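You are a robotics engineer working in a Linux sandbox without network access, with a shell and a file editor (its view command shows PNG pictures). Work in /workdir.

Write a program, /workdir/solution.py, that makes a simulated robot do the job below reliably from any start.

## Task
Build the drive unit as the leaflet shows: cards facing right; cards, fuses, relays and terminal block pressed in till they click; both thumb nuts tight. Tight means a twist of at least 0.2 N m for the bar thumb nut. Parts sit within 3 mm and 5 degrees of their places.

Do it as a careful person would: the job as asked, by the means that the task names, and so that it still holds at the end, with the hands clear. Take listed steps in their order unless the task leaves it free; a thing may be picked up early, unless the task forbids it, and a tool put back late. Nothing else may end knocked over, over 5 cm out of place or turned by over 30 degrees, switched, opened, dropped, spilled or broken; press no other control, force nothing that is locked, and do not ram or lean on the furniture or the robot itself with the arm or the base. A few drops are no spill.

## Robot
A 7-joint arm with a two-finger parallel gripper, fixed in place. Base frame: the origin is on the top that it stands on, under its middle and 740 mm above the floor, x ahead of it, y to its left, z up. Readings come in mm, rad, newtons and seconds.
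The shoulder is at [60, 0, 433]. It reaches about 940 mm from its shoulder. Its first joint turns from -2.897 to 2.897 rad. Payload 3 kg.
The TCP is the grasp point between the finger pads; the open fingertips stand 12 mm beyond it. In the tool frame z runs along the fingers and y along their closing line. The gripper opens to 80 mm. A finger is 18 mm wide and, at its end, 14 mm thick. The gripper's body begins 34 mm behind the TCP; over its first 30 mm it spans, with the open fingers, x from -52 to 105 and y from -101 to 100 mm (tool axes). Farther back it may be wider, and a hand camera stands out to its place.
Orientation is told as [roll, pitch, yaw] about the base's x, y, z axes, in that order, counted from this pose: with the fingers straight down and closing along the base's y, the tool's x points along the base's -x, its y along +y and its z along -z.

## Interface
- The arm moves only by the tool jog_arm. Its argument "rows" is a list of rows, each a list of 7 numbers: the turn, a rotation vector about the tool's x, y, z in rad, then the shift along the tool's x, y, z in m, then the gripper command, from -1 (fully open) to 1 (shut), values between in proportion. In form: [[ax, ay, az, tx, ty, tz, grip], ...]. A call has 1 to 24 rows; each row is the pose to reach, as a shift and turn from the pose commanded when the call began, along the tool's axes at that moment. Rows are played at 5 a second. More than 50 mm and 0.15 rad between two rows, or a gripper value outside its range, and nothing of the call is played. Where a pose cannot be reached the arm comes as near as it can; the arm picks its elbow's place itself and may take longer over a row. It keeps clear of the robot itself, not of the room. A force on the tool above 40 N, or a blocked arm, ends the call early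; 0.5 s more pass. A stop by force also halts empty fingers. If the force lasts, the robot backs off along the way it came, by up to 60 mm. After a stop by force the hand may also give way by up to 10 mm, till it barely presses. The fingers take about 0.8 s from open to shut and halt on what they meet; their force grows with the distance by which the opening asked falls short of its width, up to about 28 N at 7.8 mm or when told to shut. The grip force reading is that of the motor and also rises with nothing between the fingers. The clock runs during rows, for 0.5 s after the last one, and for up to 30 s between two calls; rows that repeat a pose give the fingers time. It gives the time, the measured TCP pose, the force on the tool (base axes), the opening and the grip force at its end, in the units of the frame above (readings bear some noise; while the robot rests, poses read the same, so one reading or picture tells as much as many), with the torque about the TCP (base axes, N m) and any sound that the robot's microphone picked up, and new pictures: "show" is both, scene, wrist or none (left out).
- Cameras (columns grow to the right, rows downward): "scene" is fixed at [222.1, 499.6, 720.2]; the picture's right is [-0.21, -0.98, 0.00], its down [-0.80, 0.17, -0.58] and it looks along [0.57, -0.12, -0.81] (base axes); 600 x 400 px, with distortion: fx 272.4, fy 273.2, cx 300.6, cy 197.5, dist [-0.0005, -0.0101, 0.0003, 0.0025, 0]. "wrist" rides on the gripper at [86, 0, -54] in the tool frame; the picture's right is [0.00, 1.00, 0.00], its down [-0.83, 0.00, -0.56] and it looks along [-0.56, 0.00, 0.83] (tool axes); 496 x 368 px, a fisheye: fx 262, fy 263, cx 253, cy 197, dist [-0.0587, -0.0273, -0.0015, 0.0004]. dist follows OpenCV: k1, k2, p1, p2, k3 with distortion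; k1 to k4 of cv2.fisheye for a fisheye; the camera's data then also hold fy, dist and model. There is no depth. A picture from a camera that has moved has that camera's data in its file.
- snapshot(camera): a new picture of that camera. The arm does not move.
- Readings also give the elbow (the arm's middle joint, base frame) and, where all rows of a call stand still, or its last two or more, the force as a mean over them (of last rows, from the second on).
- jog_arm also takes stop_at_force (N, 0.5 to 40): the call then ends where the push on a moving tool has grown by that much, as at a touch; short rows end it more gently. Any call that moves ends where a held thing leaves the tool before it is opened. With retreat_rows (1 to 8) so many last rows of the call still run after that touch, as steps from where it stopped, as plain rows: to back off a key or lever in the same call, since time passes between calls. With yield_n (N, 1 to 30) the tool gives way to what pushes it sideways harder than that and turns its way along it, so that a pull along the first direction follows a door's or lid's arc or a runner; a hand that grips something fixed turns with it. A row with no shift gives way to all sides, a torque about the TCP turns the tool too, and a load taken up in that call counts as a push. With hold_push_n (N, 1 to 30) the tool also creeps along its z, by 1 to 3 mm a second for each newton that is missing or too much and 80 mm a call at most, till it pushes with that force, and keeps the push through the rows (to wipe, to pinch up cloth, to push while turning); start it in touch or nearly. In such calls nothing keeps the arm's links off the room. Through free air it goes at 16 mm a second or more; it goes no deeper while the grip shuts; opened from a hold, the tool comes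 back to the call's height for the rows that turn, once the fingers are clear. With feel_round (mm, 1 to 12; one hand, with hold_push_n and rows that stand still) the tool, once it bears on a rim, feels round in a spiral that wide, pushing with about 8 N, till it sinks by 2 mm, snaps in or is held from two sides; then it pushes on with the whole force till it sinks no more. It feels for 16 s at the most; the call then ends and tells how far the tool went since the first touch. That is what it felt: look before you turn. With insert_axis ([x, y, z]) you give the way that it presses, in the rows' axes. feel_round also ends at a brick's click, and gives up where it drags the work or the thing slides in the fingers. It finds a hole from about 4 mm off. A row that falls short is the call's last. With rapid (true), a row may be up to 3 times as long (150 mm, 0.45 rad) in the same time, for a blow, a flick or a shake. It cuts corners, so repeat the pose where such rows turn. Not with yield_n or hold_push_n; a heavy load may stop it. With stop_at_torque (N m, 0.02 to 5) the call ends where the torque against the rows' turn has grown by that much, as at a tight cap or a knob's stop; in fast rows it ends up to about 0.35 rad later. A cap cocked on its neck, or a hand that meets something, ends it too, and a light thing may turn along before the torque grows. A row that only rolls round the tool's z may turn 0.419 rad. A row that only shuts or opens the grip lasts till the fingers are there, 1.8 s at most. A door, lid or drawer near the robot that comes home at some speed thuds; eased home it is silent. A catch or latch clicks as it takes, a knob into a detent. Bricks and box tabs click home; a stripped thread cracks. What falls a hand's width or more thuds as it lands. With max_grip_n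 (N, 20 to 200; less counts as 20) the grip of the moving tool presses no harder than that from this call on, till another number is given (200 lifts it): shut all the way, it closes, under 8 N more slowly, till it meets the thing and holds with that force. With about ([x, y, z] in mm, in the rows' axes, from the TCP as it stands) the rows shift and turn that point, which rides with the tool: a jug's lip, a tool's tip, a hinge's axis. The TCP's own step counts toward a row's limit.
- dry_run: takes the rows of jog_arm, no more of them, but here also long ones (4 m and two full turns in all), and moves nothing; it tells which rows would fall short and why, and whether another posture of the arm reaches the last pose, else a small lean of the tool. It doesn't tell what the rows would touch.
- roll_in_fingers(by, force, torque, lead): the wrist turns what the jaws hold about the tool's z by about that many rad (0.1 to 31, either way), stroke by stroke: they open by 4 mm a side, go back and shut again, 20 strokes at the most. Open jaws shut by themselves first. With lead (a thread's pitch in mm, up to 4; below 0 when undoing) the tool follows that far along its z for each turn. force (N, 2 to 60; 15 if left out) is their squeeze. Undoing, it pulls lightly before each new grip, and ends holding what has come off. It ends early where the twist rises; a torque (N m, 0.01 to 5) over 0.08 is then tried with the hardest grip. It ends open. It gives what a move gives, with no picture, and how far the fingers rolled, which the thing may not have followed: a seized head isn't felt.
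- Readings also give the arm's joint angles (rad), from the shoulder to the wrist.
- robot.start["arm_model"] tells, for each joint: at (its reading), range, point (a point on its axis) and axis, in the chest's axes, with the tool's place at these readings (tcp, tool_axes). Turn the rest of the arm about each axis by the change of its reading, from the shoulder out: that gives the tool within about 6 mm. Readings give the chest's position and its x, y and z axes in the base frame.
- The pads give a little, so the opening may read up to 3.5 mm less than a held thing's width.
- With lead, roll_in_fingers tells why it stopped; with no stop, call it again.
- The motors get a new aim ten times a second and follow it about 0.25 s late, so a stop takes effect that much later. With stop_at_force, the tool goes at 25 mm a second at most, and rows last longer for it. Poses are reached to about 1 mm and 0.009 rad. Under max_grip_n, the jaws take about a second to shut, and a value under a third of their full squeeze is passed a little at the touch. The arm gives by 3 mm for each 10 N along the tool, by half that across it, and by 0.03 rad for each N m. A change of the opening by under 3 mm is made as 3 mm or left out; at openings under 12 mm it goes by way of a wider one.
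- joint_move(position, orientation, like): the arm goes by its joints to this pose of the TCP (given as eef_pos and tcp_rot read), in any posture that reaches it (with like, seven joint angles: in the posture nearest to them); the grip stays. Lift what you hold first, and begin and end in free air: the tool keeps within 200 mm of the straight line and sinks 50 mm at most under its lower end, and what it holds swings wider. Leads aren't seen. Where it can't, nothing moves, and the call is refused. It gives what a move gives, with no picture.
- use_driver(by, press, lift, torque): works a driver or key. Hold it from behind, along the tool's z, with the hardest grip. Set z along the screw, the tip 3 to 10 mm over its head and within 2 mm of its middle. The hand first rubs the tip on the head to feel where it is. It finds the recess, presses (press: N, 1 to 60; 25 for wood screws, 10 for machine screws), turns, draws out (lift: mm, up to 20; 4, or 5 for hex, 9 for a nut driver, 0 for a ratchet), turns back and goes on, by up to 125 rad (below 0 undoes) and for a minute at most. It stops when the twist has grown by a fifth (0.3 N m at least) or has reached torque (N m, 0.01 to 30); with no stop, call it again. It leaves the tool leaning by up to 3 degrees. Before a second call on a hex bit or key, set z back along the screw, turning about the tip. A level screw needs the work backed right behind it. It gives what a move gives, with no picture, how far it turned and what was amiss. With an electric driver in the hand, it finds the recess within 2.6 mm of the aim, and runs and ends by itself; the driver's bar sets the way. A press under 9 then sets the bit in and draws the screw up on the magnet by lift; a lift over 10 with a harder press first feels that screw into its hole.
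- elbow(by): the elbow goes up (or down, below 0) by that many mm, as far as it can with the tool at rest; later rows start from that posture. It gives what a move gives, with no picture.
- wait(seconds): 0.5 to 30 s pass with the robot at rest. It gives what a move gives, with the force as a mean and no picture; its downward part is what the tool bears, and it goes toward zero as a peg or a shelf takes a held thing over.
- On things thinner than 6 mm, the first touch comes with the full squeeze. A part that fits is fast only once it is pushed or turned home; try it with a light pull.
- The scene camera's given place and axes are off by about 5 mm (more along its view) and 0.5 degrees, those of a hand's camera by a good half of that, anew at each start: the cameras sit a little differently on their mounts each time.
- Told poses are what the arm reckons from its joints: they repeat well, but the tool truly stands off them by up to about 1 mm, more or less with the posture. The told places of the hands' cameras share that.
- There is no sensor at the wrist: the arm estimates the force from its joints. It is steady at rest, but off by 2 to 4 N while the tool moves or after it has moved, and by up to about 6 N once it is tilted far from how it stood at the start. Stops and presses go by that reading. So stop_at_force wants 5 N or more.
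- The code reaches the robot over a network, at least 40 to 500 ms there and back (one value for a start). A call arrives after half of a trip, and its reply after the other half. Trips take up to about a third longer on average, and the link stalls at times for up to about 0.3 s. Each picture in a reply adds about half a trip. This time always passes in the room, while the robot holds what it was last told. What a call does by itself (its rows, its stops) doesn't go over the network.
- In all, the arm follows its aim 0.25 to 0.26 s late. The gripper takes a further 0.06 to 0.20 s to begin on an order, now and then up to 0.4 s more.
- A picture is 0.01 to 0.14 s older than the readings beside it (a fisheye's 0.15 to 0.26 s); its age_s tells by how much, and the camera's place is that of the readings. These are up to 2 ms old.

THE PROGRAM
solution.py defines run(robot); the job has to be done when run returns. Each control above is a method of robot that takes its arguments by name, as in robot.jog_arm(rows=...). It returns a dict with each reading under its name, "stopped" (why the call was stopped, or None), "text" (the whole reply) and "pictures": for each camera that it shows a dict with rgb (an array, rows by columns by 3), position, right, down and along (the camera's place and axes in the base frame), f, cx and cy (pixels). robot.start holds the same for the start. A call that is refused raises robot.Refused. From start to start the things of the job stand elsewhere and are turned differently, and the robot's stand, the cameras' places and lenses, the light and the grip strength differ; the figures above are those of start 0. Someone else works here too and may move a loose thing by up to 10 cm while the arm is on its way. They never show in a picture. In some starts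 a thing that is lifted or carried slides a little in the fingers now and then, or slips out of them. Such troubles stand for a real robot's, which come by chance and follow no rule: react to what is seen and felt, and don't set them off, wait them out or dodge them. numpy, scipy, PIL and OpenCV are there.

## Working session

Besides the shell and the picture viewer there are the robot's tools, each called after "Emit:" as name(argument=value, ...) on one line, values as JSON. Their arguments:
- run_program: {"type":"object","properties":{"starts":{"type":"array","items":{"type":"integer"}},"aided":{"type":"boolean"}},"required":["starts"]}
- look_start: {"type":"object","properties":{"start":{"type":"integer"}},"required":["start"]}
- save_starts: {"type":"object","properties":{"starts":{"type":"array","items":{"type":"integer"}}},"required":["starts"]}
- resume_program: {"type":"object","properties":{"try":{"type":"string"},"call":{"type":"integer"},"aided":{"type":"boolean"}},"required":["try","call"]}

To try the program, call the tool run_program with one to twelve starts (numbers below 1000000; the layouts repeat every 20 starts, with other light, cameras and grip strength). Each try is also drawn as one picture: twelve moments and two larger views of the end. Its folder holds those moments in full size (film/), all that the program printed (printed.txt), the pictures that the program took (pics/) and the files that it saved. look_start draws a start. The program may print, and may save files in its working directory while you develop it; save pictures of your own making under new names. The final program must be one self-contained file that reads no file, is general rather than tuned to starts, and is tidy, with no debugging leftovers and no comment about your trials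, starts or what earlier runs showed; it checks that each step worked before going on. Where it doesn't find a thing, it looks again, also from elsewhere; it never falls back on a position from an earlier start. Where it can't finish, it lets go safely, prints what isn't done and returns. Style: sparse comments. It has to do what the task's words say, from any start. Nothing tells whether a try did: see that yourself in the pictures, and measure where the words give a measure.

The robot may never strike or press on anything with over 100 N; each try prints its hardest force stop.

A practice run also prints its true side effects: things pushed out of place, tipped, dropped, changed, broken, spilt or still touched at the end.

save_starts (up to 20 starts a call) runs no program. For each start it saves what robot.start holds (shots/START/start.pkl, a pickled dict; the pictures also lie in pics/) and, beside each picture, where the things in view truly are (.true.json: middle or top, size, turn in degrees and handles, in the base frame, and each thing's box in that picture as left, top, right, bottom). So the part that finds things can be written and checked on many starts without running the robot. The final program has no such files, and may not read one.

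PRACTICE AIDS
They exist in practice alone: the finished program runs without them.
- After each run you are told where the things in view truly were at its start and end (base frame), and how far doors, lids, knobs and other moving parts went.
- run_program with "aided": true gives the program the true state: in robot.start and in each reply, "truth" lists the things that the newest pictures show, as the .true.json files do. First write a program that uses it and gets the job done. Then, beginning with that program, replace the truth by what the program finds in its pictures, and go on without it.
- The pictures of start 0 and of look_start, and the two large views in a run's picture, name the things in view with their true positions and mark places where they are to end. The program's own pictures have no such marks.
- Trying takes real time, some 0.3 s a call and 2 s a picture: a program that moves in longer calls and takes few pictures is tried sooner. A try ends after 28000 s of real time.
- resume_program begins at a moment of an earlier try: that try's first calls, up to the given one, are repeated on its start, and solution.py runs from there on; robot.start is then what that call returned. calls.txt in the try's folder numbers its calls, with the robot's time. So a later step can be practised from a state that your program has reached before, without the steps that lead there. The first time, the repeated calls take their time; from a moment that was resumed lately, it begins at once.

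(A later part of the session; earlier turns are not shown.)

```bash
cd /workdir/dev && cat eyes.py arm.py plan.py
```

```text
# ---------------------------------------------------------------- seeing

def hand_mask(opening):
    half = opening / 2
    return ([Solid((-11, 11), sorted((j * (half - 1), j * (half + 19))), (-12, 14), 'mask') for j in SIDES]
            + [Solid((-13, 13), sorted((j * (half + 1), j * (half + 29))), (-40, -4), 'mask') for j in SIDES]
            + [Solid((-30, 24), (-104, 104), (-60, -33), 'mask')])


class View:
    """A picture, the true pose of its camera, and the hand as it stands in it."""

    def __init__(self, picture, lens, mount=np.eye(4), hand=None):
        self.rgb, self.lens, self.hand = picture['rgb'], lens, hand
        self.camera = frame(picture['position'])
        self.camera[:3, :3] = Rotation.from_matrix(np.c_[picture['right'], picture['down'], picture['along']]).as_matrix()
        self.camera = self.camera @ mount

    def bodies(self, things):
        return [(thing.solids, inv(self.camera) @ thing.pose) for thing in things + [self.hand] if thing]

    def match(self, things, scale, window):
        return Match(self.lens, self.rgb, self.bodies(things), scale, window)

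    def window(self, things, border):
        points = np.vstack([apply(inv(self.camera) @ thing.pose, thing.hull) for thing in things])
        uv = self.lens.project(points)
        return np.r_[uv.min(0) - border, uv.max(0) + border]


class Doubt:
    """A thing is expected at its present pose, within `spread` (mm, rad) along `axes`; level ones by default."""

    def __init__(self, thing, spread, axes=None):
        self.thing, self.expected = thing, thing.local
        A = adjoint(inv(frame(thing.pose[:3, 3]) if axes is None else axes) @ thing.pose)
        self.information = A.T @ np.diag(np.array(spread, float) ** -2) @ A
        if isinstance(thing, Part) and thing.kind.round_about is not None:
            self.information[3 + thing.kind.round_about, 3 + thing.kind.round_about] += 1e7

    @property
    def shift(self):
        return twist_of(inv(self.expected) @ self.thing.local)


def fit(view, things, doubts, scales):
    """Moves the doubted things, coarse to fine, till they match the picture; returns the information gained."""
    free = [doubt.thing for doubt in doubts]
    prior = block_diag(*(doubt.information for doubt in doubts))
    movers = [next((t for t in thing.lineage() if t in free), None) for thing in things + [view.hand] if thing for _ in thing.solids]
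    movers = np.array([[mover is thing for mover in movers] for thing in free])

    def motion(points, numbers):
        return np.concatenate([rigid(inv(view.camera) @ thing.pose, points) * moves[numbers, None, None]
                               for thing, moves in zip(free, movers)], 2)

    for scale in scales:
        for _ in range(7):
            H, g = view.match(things, scale, view.window(free, 10 * scale)).equations(motion)
            step = np.linalg.solve(H + prior, g - prior @ np.concatenate([doubt.shift for doubt in doubts]))
            before = [thing.pose for thing in free]
            for thing, pose, twist in zip(free, before, step.reshape(-1, 6)):
                thing.pose = pose @ moved(twist)
            if max(thing.distance(pose) for thing, pose in zip(free, before)) < .12 * scale ** 1.5:
                break
    return H


def support(view, others, thing, poses=None):
    """For each pose: the share of what the other things leave unexplained that the thing explains."""
    trials = [Thing(thing.name, thing.solids, None, pose) for pose in poses or [thing.pose]]
    window = view.window(trials, 12)
    scale = 1 if np.prod(window[2:] - window[:2]) < 70 ** 2 else 2
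    matches = [view.match(others + extra, scale, window) for extra in [[]] + [[trial] for trial in trials]]
    shown = np.uint8(sum(match.depth < matches[0].depth for match in matches) > 0)[::2, ::2]
    region = cv2.dilate(shown, np.ones((7, 7), np.uint8)) & (sum(match.masked for match in matches) == 0)[::2, ::2]
    if region.sum() < 100:
        return np.zeros(len(trials))
    without, *left = (np.sqrt(match.misfit(*np.nonzero(region)) + .005).mean() for match in matches)
    return 1 - np.array(left) / without


# log(red / green), log(blue / green), and log brightness against the kit board's
PAINTS = {'board': (-.15, .05, 0), 'wood': (.2, -.33, 0), 'steel': (-.03, -.02, -.4), 'grey': (-.06, .03, -1.2),
          'black': (-.03, 0, -1.5), 'beige': (.03, -.13, 0), 'brass': (.2, -.9, -.5), 'yellow': (.18, -1.3, -.1),
          'orange': (.57, -.75, -.5), 'deck': (-.43, -.29, -1), 'green': (-.77, -.5, -.7), 'card': (-.7, -.45, -1.3),
          'blue': (-.35, .52, -1.2), 'red': (1.24, -.14, -1), 'mask': (0, 0, 0)}
PAINT_NUMBER = {name: k for k, name in enumerate(PAINTS)}


def surface(things, paints=PAINTS, count=240):
    """Points, normals and paints spread over what shows of things, in the first one's frame."""
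    random = np.random.default_rng(0)
    placed = [(solid, inv(things[0].pose) @ thing.pose) for thing in things for solid in thing.solids]
    rows = []
    for solid, pose in placed:
        size = solid.hi - solid.lo
        faces = size.prod() / size
        axis = random.choice(3, 200, p=faces / faces.sum())
        normal = np.eye(3)[axis] * random.choice(SIDES, (200, 1))
        unit = np.where(normal != 0, normal, random.uniform(-1, 1, (200, 3)))
        if solid.axis is not None:
            across = np.arange(3) != solid.axis
            unit[:, across] *= (abs(unit[:, across]).max(1) / np.linalg.norm(unit[:, across], axis=1))[:, None]
            normal = np.where((axis == solid.axis)[:, None], normal, unit * across)
        rows.append(np.c_[apply(pose, solid.lo + size * (unit + 1) / 2), normal @ pose[:3, :3].T,
                          np.full((200, 2), (PAINT_NUMBER[solid.paint], faces.sum()))])
    rows = np.vstack(rows)
    for (solid, pose), reach in itertools.product(placed, (.5, 5)):
        probe = apply(inv(pose), rows[:, :3] + reach * rows[:, 3:6])
        rows = rows[~((probe > solid.lo) & (probe < solid.hi)).all(1)]
    paint = rows[:, 6].astype(int)
    share = rows[:, 7] / np.bincount(paint, rows[:, 7])[paint] ** .7 * np.isin(paint, [PAINT_NUMBER[p] for p in paints])
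    chosen = random.choice(len(rows), count, p=share / share.sum())
    return rows[chosen, :3], rows[chosen, 3:6], paint[chosen]


class Evidence:
    """For each paint and pixel: how much better that paint explains it than the known things do."""

    def __init__(self, view, known):
        self.view = view
        height, width = (n // 2 for n in view.lens.shape)
        bodies = view.bodies(known)
        depth, label, rays = render(view.lens, bodies, 4, np.array([0, 0, width // 2, height // 2]))
        paints = [PAINT_NUMBER['wood']] + [PAINT_NUMBER[solid.paint] for solids, _ in bodies for solid in solids]
        expected = np.array(paints)[label // 8]
        self.depth = np.where((expected == PAINT_NUMBER['mask']) | (rays[2] < np.cos(1.02)), 0, depth)

        log = np.log(cv2.resize(view.rgb, (width, height), interpolation=cv2.INTER_AREA).astype(np.float32) + 12)
        colour = np.dstack([log[..., 0] - log[..., 1], log[..., 2] - log[..., 1], log.mean(2)])
        board = (expected == PAINT_NUMBER['board']) & (self.depth > 0)
        measured = board.sum() > 1000
        colour -= np.median(colour[board], 0) - PAINTS['board'] if measured else (0, 0, 4.9)
        match = []
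        for *tint, brightness in PAINTS.values():
            spread = (.05 if measured else .09) + .13 * np.hypot(*tint)
            strength = np.clip(colour[..., :2] @ tint / (np.dot(tint, tint) + 1e-6), .6, 1.25)
            miss = ((colour[..., :2] - strength[..., None] * tint) ** 2).sum(2) / spread ** 2
            match.append(np.maximum(-miss / 2 - 2 * (colour[..., 2] - brightness) ** 2 - 2 * np.log(spread), 0))
        match = np.array(match, np.float32)
        rival = match[PAINT_NUMBER['wood']]
        for number in np.unique(expected):
            rival = np.maximum(rival, match[number] * cv2.dilate(np.uint8(expected == number), np.ones((3, 3))))
        self.gain = np.clip(match - np.maximum(rival, 1), -2, 2)

    def spots(self, size):
        """Discounts patches far larger than `size` pixels."""
        self.gain -= [2 * cv2.blur(np.maximum(gain, 0), (int(1.5 * size),) * 2) for gain in self.gain]
        return self

    def likeness(self, thing):
        """How well the thing's colours show where it is thought to be (up to 2)."""
        gain, shown = self.weigh(thing.pose[None], *surface([thing]))
        return gain[0] / max(shown[0], 5)

    def weigh(self, poses, points, normals, paints):
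        """For each pose: the gain summed over its visible surface, and the amount of that surface."""
        poses = (inv(self.view.camera) @ poses).astype(np.float32)
        turn = poses[:, :3, :3].transpose(0, 2, 1)
        seen = points.astype(np.float32) @ turn + poses[:, None, :3, 3]
        far = np.linalg.norm(seen, axis=2)
        u, v = np.moveaxis(self.view.lens.project(seen) / 2 + .25, 2, 0).astype(int)
        inside = (u >= 0) & (v >= 0) & (u < self.depth.shape[1]) & (v < self.depth.shape[0])
        u, v = u * inside, v * inside
        facing = np.maximum(-(seen * (normals.astype(np.float32) @ turn)).sum(2) / far, 0)
        facing *= inside & (far < self.depth[v, u] + 4)
        return (facing * self.gain[paints, v, u]).sum(1), facing.sum(1)


def search(evidence, cloud, poses, jitter, settle=lambda poses: poses):
    """The pose that the evidence favours, bred from many rough ones, and how well it fits (up to 2)."""
    random = np.random.default_rng(len(poses))
    for generation in range(12):
        poses = settle(poses)
        sample = [a[:80] for a in cloud] if generation < 2 else cloud
        gain, shown = sum(np.array(e.weigh(poses, *sample)) for e in evidence)
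        order = np.argsort(-gain)
        best, quality = poses[order[0]], gain[order[0]] / max(shown[order[0]], 5)
        kept = poses[order[:max(30, 400 >> generation)]]
        poses = np.repeat(kept, 1600 // len(kept) if generation < 3 else 20, 0)
        twist = random.normal(size=(len(poses), 6)) * jitter * .8 ** generation * random.random((len(poses), 1))
        poses[:, :3, :3] = Rotation.from_rotvec(twist[:, 3:]).as_matrix() @ poses[:, :3, :3]
        poses[:, :3, 3] += twist[:, :3]
        poses = np.concatenate([kept, poses])
    return best, quality


def scatter(middle, radius, count, stances=(np.eye(3),)):
    """Poses strewn round a point, turned any way about the vertical."""
    random = np.random.default_rng(count)
    poses = np.tile(np.eye(4), (count, 1, 1))
    yaw = Rotation.from_rotvec(np.outer(random.uniform(-np.pi, np.pi, count), (0, 0, 1))).as_matrix()
    poses[:, :3, :3] = yaw @ np.array(stances)[random.integers(len(stances), size=count)]
    poses[:, :3, 3] = middle + random.uniform(-radius, radius, (count, 3)) * (1, 1, 0)
    return poses


def sweep(evidence, relief, part, centre, radius, stances):
    """The likeliest resting pose of a part near a point."""
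    poses = scatter(centre, radius, 3000 + int(1.3 * radius ** 2), stances)
    poses[:, :3, 3] -= poses[:, :3, :3] @ part.middle
    return search(evidence, surface([part]), poses, (6, 6, 0, 0, 0, .4), lambda poses: relief.settle(poses, part.hull))


# ---------------------------------------------------------------- the arm

class Trouble(Exception):
    """A step did not go as planned; looking and trying again may mend it."""


def unfolded(pose):
    """A tool pose as position, lean from straight down, and yaw within the last joint's range."""
    axis = np.cross((0, 0, -1), pose[:3, 2])
    lean = axis * np.arccos(np.clip(-pose[2, 2], -1, 1)) / (np.linalg.norm(axis) + 1e-12)
    level = frame(turn=-lean) @ pose @ DOWN
    middle = np.arctan2(pose[1, 3], pose[0, 3] - 60) + np.pi / 4
    return np.r_[pose[:3, 3], lean, middle + (np.arctan2(level[1, 0], level[0, 0]) - middle + np.pi) % (2 * np.pi) - np.pi]


def folded(values):
    return frame(values[:3], values[3:6]) @ at(yaw=values[6]) @ DOWN


def between(start, goal, step, turn):
    a, b = unfolded(start), unfolded(goal)
    count = int(max(np.linalg.norm((b - a)[:3]) / step, np.linalg.norm((b - a)[3:6]) / turn + abs(b - a)[6] / turn))
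    return [folded(values) for values in np.linspace(a, b, count + 2)]


class Arm:
    def __init__(self, robot):
        self.robot, self.reply = robot, robot.start
        self.opening = self.reply['grip_width']
        self.clicked = False
        model = self.reply['arm_model']
        chest = np.array(self.reply['chest position'])
        self.zero = np.array(model['at'])
        self.low, self.high = np.array(model['range']).T
        self.low[3:5], self.high[4] = (.7, -1.3), 1.3  # elbow not stretched, wrist not turned over
        self.axes = np.array(model['axis']) / np.linalg.norm(model['axis'], axis=1, keepdims=True)
        self.pivots = model['point'] + chest
        self.tool = frame(model['tcp'] + chest, Rotation.from_matrix(np.transpose(model['tool_axes'])).as_rotvec())

    @property
    def pose(self):
        return frame(self.reply['eef_pos'], Rotation.from_euler('xyz', self.reply['tcp_rot']).as_rotvec()) @ DOWN

    @property
    def push(self):
        return self.reply['ft_force'][2]

    @property
    def width(self):
        return self.reply['grip_width']

    @property
    def wrist(self):
        return self.reply['joint angles'][6]

    @property
    def grip(self):
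        return float(np.clip(1 - self.opening / 40, -1, 1))

    def ask(self, control, **arguments):
        try:
            return getattr(self.robot, control)(**arguments)
        except self.robot.Refused as refusal:
            raise Trouble(f'a move was refused ({refusal})') from None

    def call(self, control, **arguments):
        self.reply = self.ask(control, **arguments)
        self.clicked |= 'snap' in self.reply['text'] or 'click' in self.reply['text']
        stopped = self.reply['stopped'] or ''
        if 'left the tool' in stopped:
            raise Trouble('it slipped out of the fingers')
        if 'passed its limit' in stopped or 'blocked' in stopped:
            raise Trouble('the hand met something')
        return self.reply

    def forward(self, joints):
        """Tool poses and Jacobians (lengths in units of 300 mm) for rows of joint angles."""
        T, axes, pivots = np.tile(np.eye(4), (len(joints), 1, 1)), [], []
        for axis, pivot, angles in zip(self.axes, self.pivots, (joints - self.zero).T):
            axes.append(T[:, :3, :3] @ axis)
            pivots.append(T[:, :3, :3] @ pivot + T[:, :3, 3])
            turn = np.tile(np.eye(4), (len(joints), 1, 1))
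            turn[:, :3, :3] = Rotation.from_rotvec(np.outer(angles, axis)).as_matrix()
            turn[:, :3, 3] = pivot - turn[:, :3, :3] @ pivot
            T = T @ turn
        T = T @ self.tool
        return T, np.concatenate([np.cross(axes, T[:, :3, 3] - pivots) / 300, axes], 2).transpose(1, 2, 0)

    def postures(self, goals):
        """Elbow-up joint angles for the goals, and how far they stay from a limit (below 0: out of reach)."""
        goals = np.array(goals)
        joints = np.tile((0, .3, 0, 2, 0, .8, 0), (len(goals), 1))
        joints[:, 0] = np.arctan2(goals[:, 1, 3], goals[:, 0, 3] - 60)
        joints[:, 6] = joints[:, 0] - [unfolded(goal)[6] for goal in goals]
        unwound = np.pi - .2 - abs(joints[:, 6] + np.pi / 4)
        for k in range(30):
            T, J = self.forward(joints)
            miss = np.c_[(goals[:, :3, 3] - T[:, :3, 3]) / 300,
                         Rotation.from_matrix(goals[:, :3, :3] @ T[:, :3, :3].transpose(0, 2, 1)).as_rotvec()]
            ease = (joints * (0, 0, -.4, 0, -.1, 0, 0))[..., None] * (k < 24)
            Jt = J.transpose(0, 2, 1)
            step = (ease + Jt @ np.linalg.solve(J @ Jt + 1e-3 * np.eye(6), miss[..., None] - J @ ease))[..., 0]
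            joints = np.clip(joints + step / np.maximum(1, abs(step).max(1, keepdims=True) / .4), self.low, self.high)
        margin = np.c_[joints - self.low, self.high - joints, unwound].min(1)
        return joints, np.where(np.linalg.norm(miss, axis=1) < .003, margin, -1)

    def rows(self, poses):
        twists = [twist_of(inv(self.pose) @ pose) for pose in poses]
        return [[*twist[3:].tolist(), *(twist[:3] / 1000).tolist(), self.grip] for twist in twists]

    def can_follow(self, way):
        way = [way[k] for k in np.unique(np.linspace(0, len(way) - 1, 24).round().astype(int))]
        return 'every row is in reach' in self.ask('dry_run', rows=self.rows(way))['text']

    def follow(self, way, step=40, **options):
        """Goes through the poses; False if a touch ended the move first."""
        way = [pose for a, b in zip([self.pose] + way, way) for pose in between(a, b, step, .125)[1:]]
        for k in range(0, len(way), 24):
            reply = self.call('jog_arm', rows=self.rows(way[k:k + 24]), **options)
            if 'out of reach' in reply['text']:
                raise Trouble('a pose was out of reach')
            if reply['stopped']:
                return False
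        return True

    def gently(self, goal, force=11):
        if not self.follow([goal], 10, stop_at_force=force):
            raise Trouble('the hand touched something')

    def shift(self, vector):
        self.follow([frame(vector) @ self.pose])

    def toward(self, goal):
        """A share of the way to the goal: the joints stick, and a full correction overshoots."""
        return self.pose @ moved(.35 * twist_of(inv(self.pose) @ goal))

    def settle(self, goal, tolerance, points=np.zeros((1, 3))):
        """Corrects till these points of the tool frame are where the goal puts them."""
        for _ in range(5):
            miss = abs(apply(goal, points) - apply(self.pose, points)).max(0)
            if (miss < (tolerance, tolerance, .9)).all():
                break
            self.follow([goal if miss.max() > 1.8 else self.toward(goal)])

    def roll(self, angle):
        """Turns the hand about its own axis; returns the twist that it then feels."""
        steps = np.linspace(0, angle, int(abs(angle) / .3) + 2)[1:].tolist()
        return self.call('jog_arm', rows=[[0, 0, step, 0, 0, 0, self.grip] for step in steps])['ft_torque'][2]

    def stay(self, **options):
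        return self.call('jog_arm', rows=self.rows([self.pose]), **options)

    def jaws(self, opening):
        if opening != self.opening:
            self.opening = opening
            self.stay()

    def straighten(self):
        """Brings a strayed elbow back; for use in free air."""
        (joints,), (margin,) = self.postures([self.pose])
        if margin > 0 and abs(joints - self.reply['joint angles']).max() > .35:
            with contextlib.suppress(Trouble):
                self.call('joint_move', position=self.reply['eef_pos'], orientation=self.reply['tcp_rot'], like=joints.tolist())


# ---------------------------------------------------------------- room for the hand

class Relief:
    """The heights of things seen from above, in cells of 1 mm along the kit board's axes."""
    GAPS = (1, 2, 4, 7, 12)

    def __init__(self, board, things):
        self.to_cells = at(560, 380) @ inv(board.pose)
        self.heights = np.zeros((800, 1120), np.float32)
        shapes = [apply(self.to_cells @ thing.pose, solid.hull) for thing in things for solid in thing.solids]
        for points in sorted(shapes, key=lambda points: points[:, 2].max()):
            outline = cv2.convexHull(np.rint(points[:, :2] * 8).astype(np.int32))
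            cv2.fillConvexPoly(self.heights, outline, float(points[:, 2].max()), shift=3)

    def widened(self):
        return [cv2.dilate(self.heights, np.ones((2 * gap - 1,) * 2)) for gap in self.GAPS]

    def cells(self, points):
        x, y, z = np.moveaxis(apply(self.to_cells, points), -1, 0)
        return (np.clip(y + .5, 0, 799).astype(int), np.clip(x + .5, 0, 1119).astype(int)), z

    def room(self, tool, opening):
        """The gap that the hand keeps when it comes down to this pose; negative if it hits something."""
        points = hand_points(round(opening))
        cells, z = self.cells(apply(tool, points))
        tips = points[:, 2] > -6
        if (z[tips] < self.widened[0][cells][tips] + 1.5).any():
            return -1
        clear = [gap for gap, heights in zip(self.GAPS, self.widened) if (tips | (z > heights[cells] + gap)).all()]
        return max(clear, default=-1)

    def settle(self, poses, hull):
        """Raises or lowers the poses till the hull's lowest points rest on what is under them."""
        cells, z = self.cells(hull @ poses[:, :3, :3].transpose(0, 2, 1) + poses[:, None, :3, 3])
        feet = z < z.min(1, keepdims=True) + 5
        ground = np.sort(np.where(feet, self.heights[cells], np.inf), 1)[np.arange(len(z)), feet.sum(1) // 2]
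        poses[:, 2, 3] += ground - z.min(1)
        return poses

    def route(self, start, goal, points):
        """Tool poses that take the points up, over whatever stands or may have been put between, and down."""
        way = between(start, goal, 24, .12)
        heights = []
        for pose in way:
            cells, z = self.cells(apply(pose, points))
            heights.append(pose[2, 3] + max((np.maximum(self.widened[-1][cells], 58) + 12 - z).max(), 0))
        count = np.arange(len(way))
        heights = (heights - 18 * abs(count - count[:, None])).max(1)
        heights = np.minimum(np.maximum.accumulate(heights), np.maximum.accumulate(heights[::-1])[::-1])
        return [raised(pose, height - pose[2, 3]) for pose, height in zip(way, heights)] + [goal]


def shell(x, y, z):
    """Points all over a box that may taper: x and y hold its bounds at the two ends in z."""
    sizes = [np.ptp(x), np.ptp(y), np.ptp(z)]
    unit = np.stack(np.meshgrid(*(np.linspace(0, 1, int(size / 4) + 2) for size in sizes)), -1).reshape(-1, 3)
    a, b, c = unit[((unit == 0) | (unit == 1)).any(1)].T

    def blend(ends, share):
        return ends[0] + (ends[1] - ends[0]) * share

    return np.c_[blend([blend(end, a) for end in x], c), blend([blend(end, b) for end in y], c), blend(z, c)]


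@functools.lru_cache(None)
def hand_points(opening):
    half = opening / 2
    finger = np.vstack([shell([(-9, 9), (-10.5, 10.5)], [(half, half + 14), (half, half + 27)], (12, -20)),
                        shell([(-10.5, 10.5)] * 2, [(half, half + 27)] * 2, (-20, -34))])
    return np.vstack([finger, finger * (1, -1, 1),
                      shell([(-16, 16), (-19, 19)], [(-96, 96), (-101, 101)], (-34, -39)),
                      shell([(-19, 19), (-24, 24)], [(-101, 101)] * 2, (-39, -62)),
                      shell([(-24, 24), (-32, 32)], [(-101, 101)] * 2, (-62, -100)),
                      shell([(-52, -24)] * 2, [(-17, 17)] * 2, (-44, -80)),
                      shell([(72, 105)] * 2, [(-24, 24)] * 2, (-47, -80)),
                      shell([(24, 72)] * 2, [(-14, 14)] * 2, (-66, -80)),
                      shell([(-45, 45)] * 2, [(-45, 45)] * 2, (-100, -200))])


@dataclass(eq=False)
class Grasp:
    pose: np.ndarray
    width: float
    cost: float


@functools.lru_cache(None)
def grasps(kind):
    """Ways to hold a part, as tool poses in its frame."""
    pitches = [side * pitch for pitch in (5, 10, 15, 22, 30, 36, 41, 46, 55, 65, 78, 90) for side in SIDES] + [0]
    found = []
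    for (rank, (yaw, width)), back, pitch, roll in itertools.product(enumerate(kind.jaws), (0, 180), pitches, kind.rolls):
        turn = Rotation.from_euler('ZXY', (yaw + back, roll, pitch), degrees=True).as_rotvec()
        for short in (0, 1.5, 3, 6)[:3 + (kind.bite > 7)]:
            pose = frame((0, 0, kind.grip), turn) @ DOWN @ at(z=kind.bite - short - 12)
            points = apply(pose, hand_points(width + 6))
            if apply(pose, hand_points(width))[:, 2].min() > .8 and not any(
                    ((points > solid.lo - 2) & (points < solid.hi + 2)).all(1).any()
                    for solid in kind.solids if solid.axis is None):
                found.append(Grasp(pose, width, (abs(pitch) + abs(roll)) / 12 + short + rank * (len(kind.jaws) == 2)))
    return found
```

```bash
cd /workdir/dev && cat job.py
```

```text
# ---------------------------------------------------------------- the job

SHIFTED = (2, 2, 1, .004, .004, .015)
STANCES = Rotation.from_rotvec([(0, 0, 0), (90, 0, 0), (-90, 0, 0), (0, 90, 0), (0, -90, 0), (180, 0, 0)], True).as_matrix()
NUDGES = [(0, 0), (.9, 0), (-.9, 0), (0, 0), (0, .9), (0, -.9), (0, 0), (1.6, 0), (-1.6, 0)]


class Job:
    def __init__(self, robot):
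        self.arm = Arm(robot)
        self.lenses = {camera: Lens(picture) for camera, picture in robot.start['pictures'].items()}
        self.mount = np.eye(4)
        self.board = Thing('kit board', board_solids(), None, at())
        self.chassis = Thing('chassis', chassis_solids(), self.board, at())
        self.leaflet = Thing('leaflet', BEHIND_BOARD, self.board, at())
        self.parts = [Part(kind, self.board, home, seat) for kind, home, seat in LEAFLET]
        self.things = [self.board, self.chassis, *self.parts]
        self.grasp = self.grip_doubt = None

    def others(self, thing):
        return [other for other in self.things if other is not thing]

    def relief(self, without=None):
        return Relief(self.board, self.others(without) + [self.leaflet])

    def route(self, relief, start, goal, part=None, grasp=None):
        points = hand_points(round(self.arm.width))[::5]
        if part:
            points = np.vstack([points, apply(inv(grasp.pose), part.hull)])
        return relief.route(start, goal, points)

    def go(self, goal):
        held = next((part for part in self.parts if part.carrier is self.arm), None)
        self.arm.follow(self.route(self.relief(held), self.arm.pose, goal, held, self.grasp))

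    # ------------------------------------------------------------ looking

    def look(self):
        picture = self.arm.stay(show='wrist')['pictures']['wrist']
        return View(picture, self.lenses['wrist'], self.mount, Thing('hand', hand_mask(self.arm.width), None, self.arm.pose))

    def confirm(self, part, view):
        """Refines a part's pose; False, with all as it was, if the picture does not show it there."""
        doubts = [Doubt(part, part.spread), Doubt(self.board, SHIFTED), Doubt(self.chassis, SHIFTED)]
        fit(view, self.things, doubts[:1], (4,))
        fit(view, self.things, doubts, (2, 1))
        outline = support(view, self.others(part), part)[0]
        near = np.linalg.norm(doubts[0].shift[:3]) < 2.5
        if outline > .48 or near and outline > 0 and Evidence(view, self.others(part)).likeness(part) > .35:
            return True
        for doubt in doubts:
            doubt.thing.local = doubt.expected
        return False

    def find_kit(self):
        cloud = surface(self.things, ('board', 'deck', 'yellow'))
        evidence = [Evidence(View(self.arm.reply['pictures']['scene'], self.lenses['scene']), [])]
        self.arm.shift((0, 0, max(340 - self.arm.pose[2, 3], 0)))
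        for bearing in (None, 0, .8, -.8, 1.6, -1.6):
            if bearing is None:
                guess, _ = search(evidence, cloud, scatter((350, 0, 0), 600, 30000), (50, 50, 0, 0, 0, .3))
                bearing = np.arctan2(guess[1, 3], guess[0, 3])
            self.arm.follow([at(yaw=bearing) @ at(420, 0, 340) @ DOWN])
            view = self.look()
            evidence.append(Evidence(view, []))
            self.board.pose, _ = search(evidence, cloud, scatter((350, 0, 0), 600, 30000), (50, 50, 0, 0, 0, .3))
            fit(view, self.things, [Doubt(self.board, (20, 20, 2, .005, .005, .1))], (4, 4, 2))
            gain, shown = evidence[-1].weigh(self.board.pose[None], *surface([self.board, self.chassis]))
            if gain[0] > .3 * shown[0] > 15:
                return
        raise Trouble('the kit was not found')

    def calibrate(self):
        """Finds how the wrist camera sits on the hand from views of the chassis from several sides."""
        sightings = []
        for x, y, yaw in ((0, -60, 90), (60, -10, 0), (0, 40, -90), (-100, 0, 0)):
            with contextlib.suppress(Trouble):
                self.go(self.chassis.pose @ at(x, y, 170, np.radians(yaw)) @ DOWN)
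                view = self.look()
                self.chassis.local = at()
                H = fit(view, self.things, [Doubt(self.chassis, (8, 8, 5, .02, .02, .05))], (4, 2, 1))
                sightings.append((view.camera, self.chassis.pose, H))
        if len(sightings) < 3:
            raise Trouble('the chassis could not be looked at')
        level = self.board.pose
        level = at(*level[:2, 3], 0, np.arctan2(level[1, 0], level[0, 0]))
        H = np.diag(np.array([3, 3, 3, .005, .005, .005, 20, 20, .3, .001, .001, .1]) ** -2)
        g = np.zeros(12)
        for camera, pose, information in sightings:
            J = np.c_[-adjoint(inv(pose) @ camera), np.eye(6)]
            weight = inv(inv(information) + np.diag(np.square([.3, .3, .3, .001, .001, .001])))
            H, g = H + J.T @ weight @ J, g + J.T @ weight @ twist_of(inv(level) @ pose)
        mount, chassis = np.linalg.solve(H, g).reshape(2, 6)
        self.mount = moved(mount)
        self.board.pose, self.chassis.local = level @ moved(chassis), at()

    def lose(self, part):
        part.hand_to(self.board)
        part.lost = True

    def hunt(self, part):
        """Finds a part that is not where it was expected, looking from several places."""
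        relief, centre = self.relief(part), apply(part.pose, part.middle)
        evidence, sighted = [], False
        for x, y in ((-20, 0), (-20, -40), (-70, 30), (40, 0), (-20, 70), (-120, -40)):
            with contextlib.suppress(Trouble):
                spot = apply(inv(self.board.pose), centre)[:2] + (x, y)
                self.go(self.board.pose @ at(*np.clip(spot, (-260, -200), (270, 110)), 150 if sighted else 230) @ DOWN)
                view = self.look()
                fit(view, self.others(part), [Doubt(self.board, SHIFTED), Doubt(self.chassis, SHIFTED)], (2,))
                evidence.append(Evidence(view, self.others(part)).spots(np.linalg.norm(np.ptp(part.hull, axis=0))))
                rough, quality = sweep(evidence, relief, part, centre, 170, STANCES)
                print('   hunt', quality, twist_of(inv(self.board.pose) @ rough))
                if quality > .2:
                    centre = apply(rough, part.middle)
                    if sighted and self.make_out(part, centre, evidence, relief):
                        return
                sighted = quality > .2
        raise Trouble('it was not found')

    def make_out(self, part, centre, evidence, relief):
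        """Settles which way up a sighted part lies; False if no way matches the pictures."""
        seat, trials = self.chassis.pose @ part.seat, []
        starts = [self.board.pose @ part.home, seat] + [sweep(evidence, relief, part, centre, 15, [stance])[0] for stance in STANCES]
        for rank, start in enumerate(starts):
            if np.linalg.norm(apply(start, part.middle) - centre) < 35:
                part.pose = start
                gap = apply(part.local, part.hull)[:, 2].min() - FLOOR
                part.leaning = rank > 0 and (part.kind.rest == 'holder' or min(abs(gap), abs(gap + FLOOR)) > 1)
                fit(evidence[-1].view, self.things, [Doubt(part, part.spread)], (2, 1))
                trials.append((part.pose, part.leaning, evidence[-1].likeness(part), .06 if rank == 0 else .03 * (rank < 3)))
        poses, leaning, colours, odds = zip(*trials)
        outlines = np.mean([support(e.view, self.others(part), part, poses) for e in evidence[-2:]], 0)
        best = np.argmax(outlines + .05 * np.array(colours) + odds)
        part.pose, part.leaning = poses[best], leaning[best]
        part.lost = outlines[best] + .2 * colours[best] < .2
        if part.local[0, 0] < 0 and part.local[2, 2] > .9 and part.kind.rest != 'holder':
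            part.local = part.local @ at(yaw=np.pi)
        if not part.lost and np.linalg.norm(apply(part.pose, part.middle) - apply(seat, part.middle)) < 3:
            part.carrier, part.local = self.chassis, part.seat
        print('   hunted', outlines, np.array(colours), twist_of(part.local))
        return not part.lost

    # ------------------------------------------------------------ taking

    def choose_grasp(self, part, origin, target, upright=False):
        """The easiest grasp that can take the part at the origin and leave it at the target, or None."""
        relief, options = self.relief(part), []
        for grasp in grasps(part.kind):
            ends = origin @ grasp.pose, target @ grasp.pose
            if max(end[2, 2] for end in ends) < -.5 and not (upright and grasp.pose[2, 2] > -.999):
                room = min(relief.room(ends[0], grasp.width + 10), relief.room(ends[1], grasp.width + 6))
                if room > 0:
                    options.append((grasp, grasp.cost + 6 / room, [raised(end, z) for end in ends for z in (0, 55)]))
        if not options:
            return None
        margins = self.arm.postures([pose for *_, poses in options for pose in poses])[1].reshape(-1, 4).min(1)
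        costs = [cost + 12 * max(.3 - margin, 0) for (_, cost, _), margin in zip(options, margins)]
        for k in [k for k in np.argsort(costs) if margins[k] > 0][:20]:
            grasp, _, (source, _, goal, _) = options[k]
            self.arm.jaws(grasp.width + 10)
            carry = self.route(relief, source, goal, part, grasp)
            if self.arm.postures(carry)[1].min() > .02 and self.arm.can_follow(
                    self.route(relief, self.arm.pose, source)[::2] + [source] + carry):
                return grasp
        return None

    def pick(self, part, grasp):
        planned = part.pose
        for height in (60, 22):
            goal = raised(part.pose @ grasp.pose, height)
            self.go(goal) if height > 30 else self.arm.gently(goal)
            part.lost = not self.confirm(part, self.look())
            if part.lost or part.distance(planned) > 8:
                raise Trouble('it is not where it was')
        goal = part.pose @ grasp.pose
        self.arm.settle(raised(goal, 22), 1.8)
        self.arm.gently(raised(goal, .3))
        self.arm.settle(goal, .7)
        self.grasp = grasp
        self.arm.jaws(0)
        if not self.gripping():
            self.arm.jaws(grasp.width + 10)
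            raise Trouble('the fingers did not close on it')
        part.hand_to(self.arm)
        part.local = moved(twist_of(part.local @ grasp.pose) * (1, 0, 1, 0, 1, 0)) @ inv(grasp.pose)
        self.expect_in_hand(part, part.leaning)
        self.arm.gently(raised(self.arm.pose, 20), 20)

    def gripping(self):
        return abs(self.arm.width + 1 - self.grasp.width) < 3

    def expect_in_hand(self, part, upset):
        along, slide = (1, 1.5) if upset else (1, .3) if part.kind is FUSE else (.3, .6)
        swing = .08 if upset else .04 if part.kind.rest == 'holder' else .01
        self.grip_doubt = Doubt(part, (along, 1.2, slide, .01, swing, .012), self.arm.pose)

    def track(self, part, base, view):
        """Refines where the base is and how the part sits in the fingers, in which it may have slid down."""
        doubt, expected = self.grip_doubt, self.grip_doubt.expected
        fit(view, self.things, [Doubt(base, SHIFTED), doubt], (4, 2, 1))
        steady = part.pose
        part.local = at(y=(part.local - expected)[1, 3]) @ expected
        slid = [raised(part.pose, -slide) for slide in np.arange(0, 15, 1.2)]
        best = np.argmax(support(view, self.others(part), part, slid))
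        if best:
            part.pose = slid[best]
            doubt.expected = part.local
            fit(view, self.things, [Doubt(base, SHIFTED), doubt], (2, 1))
            before, after = support(view, self.others(part), part, [steady, part.pose])
            if after > max(before + .02, .1):
                return
        part.pose, doubt.expected = steady, expected

    # ------------------------------------------------------------ placing

    def align(self, part, base, place, entry):
        """Brings the held part to just over its place, by what the camera sees of both."""
        feet = part.hull[part.hull[:, 2] < 1]

        def over(height):
            return base.pose @ place @ at(z=height) @ inv(part.local)

        self.go(over(entry + 50))
        self.arm.gently(over(entry + 14))
        for attempt in range(5):
            aimed = over(entry + 3)
            self.track(part, base, self.look())
            held = apply(part.local, feet)
            self.arm.settle(over(entry + 3), .5 if attempt else 1.8, held)
            if attempt and abs(apply(over(entry + 3), held) - apply(aimed, held))[:, :2].max() < .8:
                return

    def lower(self, part, base, place, entry, catch=0):
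        """Lowers the held part in short steps till it clicks or bears on something; returns the height left."""
        seat, rest = base.pose @ place, self.arm.push
        for _ in range(70):
            height, load = (inv(seat) @ part.pose)[2, 3], self.arm.push - rest
            limit = 9 if not catch else 12 if self.arm.clicked or height > 9 else catch if height > 2.5 else 32
            if load > limit or height < -16:
                self.arm.shift(max(load - 2, 0) * .3 * seat[:3, 2])
                came_free = (inv(seat) @ part.pose)[2, 3] < height - 1.5
                if came_free and height > 0 and not self.arm.clicked:
                    continue
                break
            step = 1.5 if load > 8 else 2 if height > entry - 3 else np.clip(height / 3, 2, 7)
            aim = self.arm.toward(seat @ at(z=height) @ inv(part.local)) if load < 5 else self.arm.pose
            self.arm.follow([frame(-step * seat[:3, 2]) @ aim])
        return height

    def let_go(self, part, base, place):
        part.carrier, part.local, part.leaning = base, place, False
        self.arm.jaws(self.grasp.width + 6)
        self.arm.gently(raised(self.arm.pose, 25), 15)

    def set_down(self, part, spot):
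        self.align(part, self.board, spot, 14 if part.kind.rest == 'holder' else 4)
        if self.lower(part, self.board, spot, 14) > 4:
            self.expect_in_hand(part, True)
            raise Trouble('it did not go down')
        self.let_go(part, self.board, spot)

    def insert(self, part):
        kind = part.kind
        sideways = (inv(part.local)[:3, :2] @ NUDGES[part.blocked % len(NUDGES)])[:2]
        place = part.seat @ at(*sideways)
        self.arm.clicked = False
        self.align(part, self.chassis, place, kind.entry)
        height = self.lower(part, self.chassis, place, kind.entry, kind.catch)
        if not self.arm.clicked and height > (2.5 if kind.catch else kind.entry - 3):
            part.blocked += 1
            self.expect_in_hand(part, True)
            raise Trouble('it did not go in')
        if kind is NUT:
            part.carrier, part.local = self.chassis, part.seat
            return self.run_down(42)
        self.let_go(part, self.chassis, part.seat)
        if not self.arm.clicked and (kind.catch or height > 2):
            self.press(part)
        elif not self.arm.clicked:
            self.check_seat(part)

    def check_seat(self, part):
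        view = self.look()
        fit(view, self.things, [Doubt(self.chassis, SHIFTED)], (2, 1))
        seated, *proud = support(view, self.others(part), part, [raised(part.pose, z) for z in (0, 4, 8, 12)])
        if seated < max(*proud, .15):
            self.lose(part)
            raise Trouble('it does not sit in its place')

    def press(self, part):
        """Pushes a part that stands in its socket home with the shut fingers, and feels how deep it is."""
        relief, top = self.relief(part), part.pose @ at(z=part.hull[:, 2].max() + 12)
        poses = [top @ at(yaw=yaw) @ DOWN for yaw in np.arange(8) * np.pi / 4]
        margins = self.arm.postures(poses)[1]
        goal = poses[np.argmax([min(relief.room(pose, 0), 4) + 10 * min(margin, .2) for pose, margin in zip(poses, margins)])]
        self.go(raised(goal, part.kind.entry + 25))
        self.arm.jaws(0)
        self.arm.settle(raised(goal, part.kind.entry + 6), 1)
        probe = Thing('top', part.solids, self.arm, inv(goal) @ part.pose)
        height = self.lower(probe, self.chassis, part.seat, part.kind.entry, max(part.kind.catch, 15))
        if not self.arm.clicked and abs(height) > 2:
            part.local, part.leaning = part.seat @ at(z=max(height, 0)), True
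            part.hand_to(self.board)
            part.blocked += 1
            raise Trouble('it did not go home')
        self.arm.gently(raised(self.arm.pose, 25), 15)

    def run_down(self, angle):
        """Spins a nut down its stud in strokes that the last joint can make alone; ends open above it."""
        arm = self.arm
        for _ in range(14):
            reply = arm.call('roll_in_fingers', by=max(min(angle, 1.7 - arm.wrist), .2), force=25, torque=.25, lead=1)
            angle -= reply['fingers rolled']
            arm.opening = arm.width
            arm.jaws(max(arm.width, 38))
            if reply['stopped'] or angle < .5:
                break
            arm.roll(-3.1 - arm.wrist)
        arm.shift((0, 0, 22))

    def tighten(self, nut):
        """Turns the nut on with the hardest grip and measures the twist that it takes."""
        arm = self.arm
        for _ in range(4):
            arm.roll(-1 - arm.wrist)
            idle = np.mean([arm.roll(.07) for _ in range(4)])
            fit(self.look(), self.things, [Doubt(self.chassis, SHIFTED), Doubt(nut, (.5, .5, 3, .005, .005, .01))], (4, 2, 1))
            goal = at(*nut.pose[:3, 3], unfolded(arm.pose)[6]) @ at(z=18.5) @ DOWN
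            arm.settle(raised(goal, 22), 1.8)
            arm.gently(goal)
            arm.settle(goal, .7)
            arm.jaws(0)
            if not self.gripping():
                self.lose(nut)
                raise Trouble('it is not on its stud')
            twists = []
            while len(twists) < 12 and max(twists, default=0) < .5:
                twists.append(arm.roll(.07) - idle)
            print('   twists', idle, np.round(twists, 2), nut.local[:3, 3] - nut.seat[:3, 3])
            if max(twists) > .27:
                return self.let_go(nut, self.chassis, nut.seat)
            self.run_down(12)
        raise Trouble('it did not come tight')

    def free_spots(self, part):
        """Places on the board to put a part down, those in easiest reach first."""
        spots = [peer.home for peer in self.parts if peer.kind.rest == part.kind.rest]
        if part.kind.rest == 'floor':
            spots = [at(x, y, FLOOR) for x in range(195, 330, 40) for y in range(-60, 70, 40)]
        loose = [other for other in self.parts if other is not part and other.carrier is self.board]
        spots = [spot for spot in spots if all(np.linalg.norm((other.local - spot)[:2, 3]) > 45 for other in loose)]
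        return sorted(spots, key=lambda spot: abs(np.linalg.norm((self.board.pose @ spot)[:2, 3]) - 550))

    def fetch(self, part):
        """Gets the part into the hand in a grasp that suits its seat, setting it down on the way if need be."""
        seat, upright = self.chassis.pose @ part.seat, part.kind is NUT
        grasp = self.choose_grasp(part, part.pose, seat, upright)
        for spot in [] if grasp else self.free_spots(part):
            if self.choose_grasp(part, self.board.pose @ spot, seat, upright):
                first = self.choose_grasp(part, part.pose, self.board.pose @ spot)
                if first:
                    self.pick(part, first)
                    self.set_down(part, spot)
                    grasp = self.choose_grasp(part, part.pose, seat, upright)
                    break
        if not grasp:
            raise Trouble('no grasp was found')
        self.pick(part, grasp)

    def put_back(self, part):
        for spot in self.free_spots(part):
            goal = self.board.pose @ spot @ inv(part.local)
            if self.relief(part).room(goal, self.grasp.width + 6) > 0 and self.arm.postures([goal])[1][0] > 0:
                return self.set_down(part, spot)

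    def recover(self, part):
        """Gets the hand clear after trouble, with the part if it is still held."""
        self.arm.stay()
        if part.carrier is self.arm and not self.gripping():
            self.lose(part)
        if part.carrier is not self.arm and self.arm.opening == 0:
            self.arm.jaws(self.arm.width + 8)
        self.arm.gently(raised(self.arm.pose, np.clip(170 - self.arm.pose[2, 3], 0, 50)), 20)

    def install(self, part):
        for _ in range(12):
            try:
                if part.carrier is self.arm and part.blocked and part.blocked % 3 == 0:
                    self.put_back(part)
                if part.lost:
                    self.hunt(part)
                if part.carrier is self.board:
                    self.fetch(part)
                if part.carrier is self.arm:
                    self.insert(part)
                elif part.kind is not NUT:
                    self.press(part)
                if part.kind is NUT:
                    self.tighten(part)
                return
            except Trouble as trouble:
                print(f'{part.name}: {trouble}; trying again')
                with contextlib.suppress(Trouble):
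                    self.recover(part)
        raise Trouble(f'the {part.name} could not be fitted')

    def withdraw(self):
        self.go(self.chassis.pose @ at(0, -20, 190) @ DOWN)
        self.arm.straighten()

    def give_up(self, part):
        for _ in range(3):
            if part.carrier is self.arm:
                with contextlib.suppress(Trouble):
                    self.put_back(part)
            with contextlib.suppress(Trouble):
                self.recover(part)


def run(robot):
    job = Job(robot)
    left = list(job.parts)
    try:
        job.find_kit()
        job.calibrate()
        while left:
            job.install(left[0])
            left.pop(0)
            with contextlib.suppress(Trouble):
                job.withdraw()
        print('The drive unit is built.')
    except Trouble as trouble:
        job.give_up(left[0])
        print(f'Stopped, as {trouble}. Not fitted: {", ".join(part.name for part in left)}.')
```

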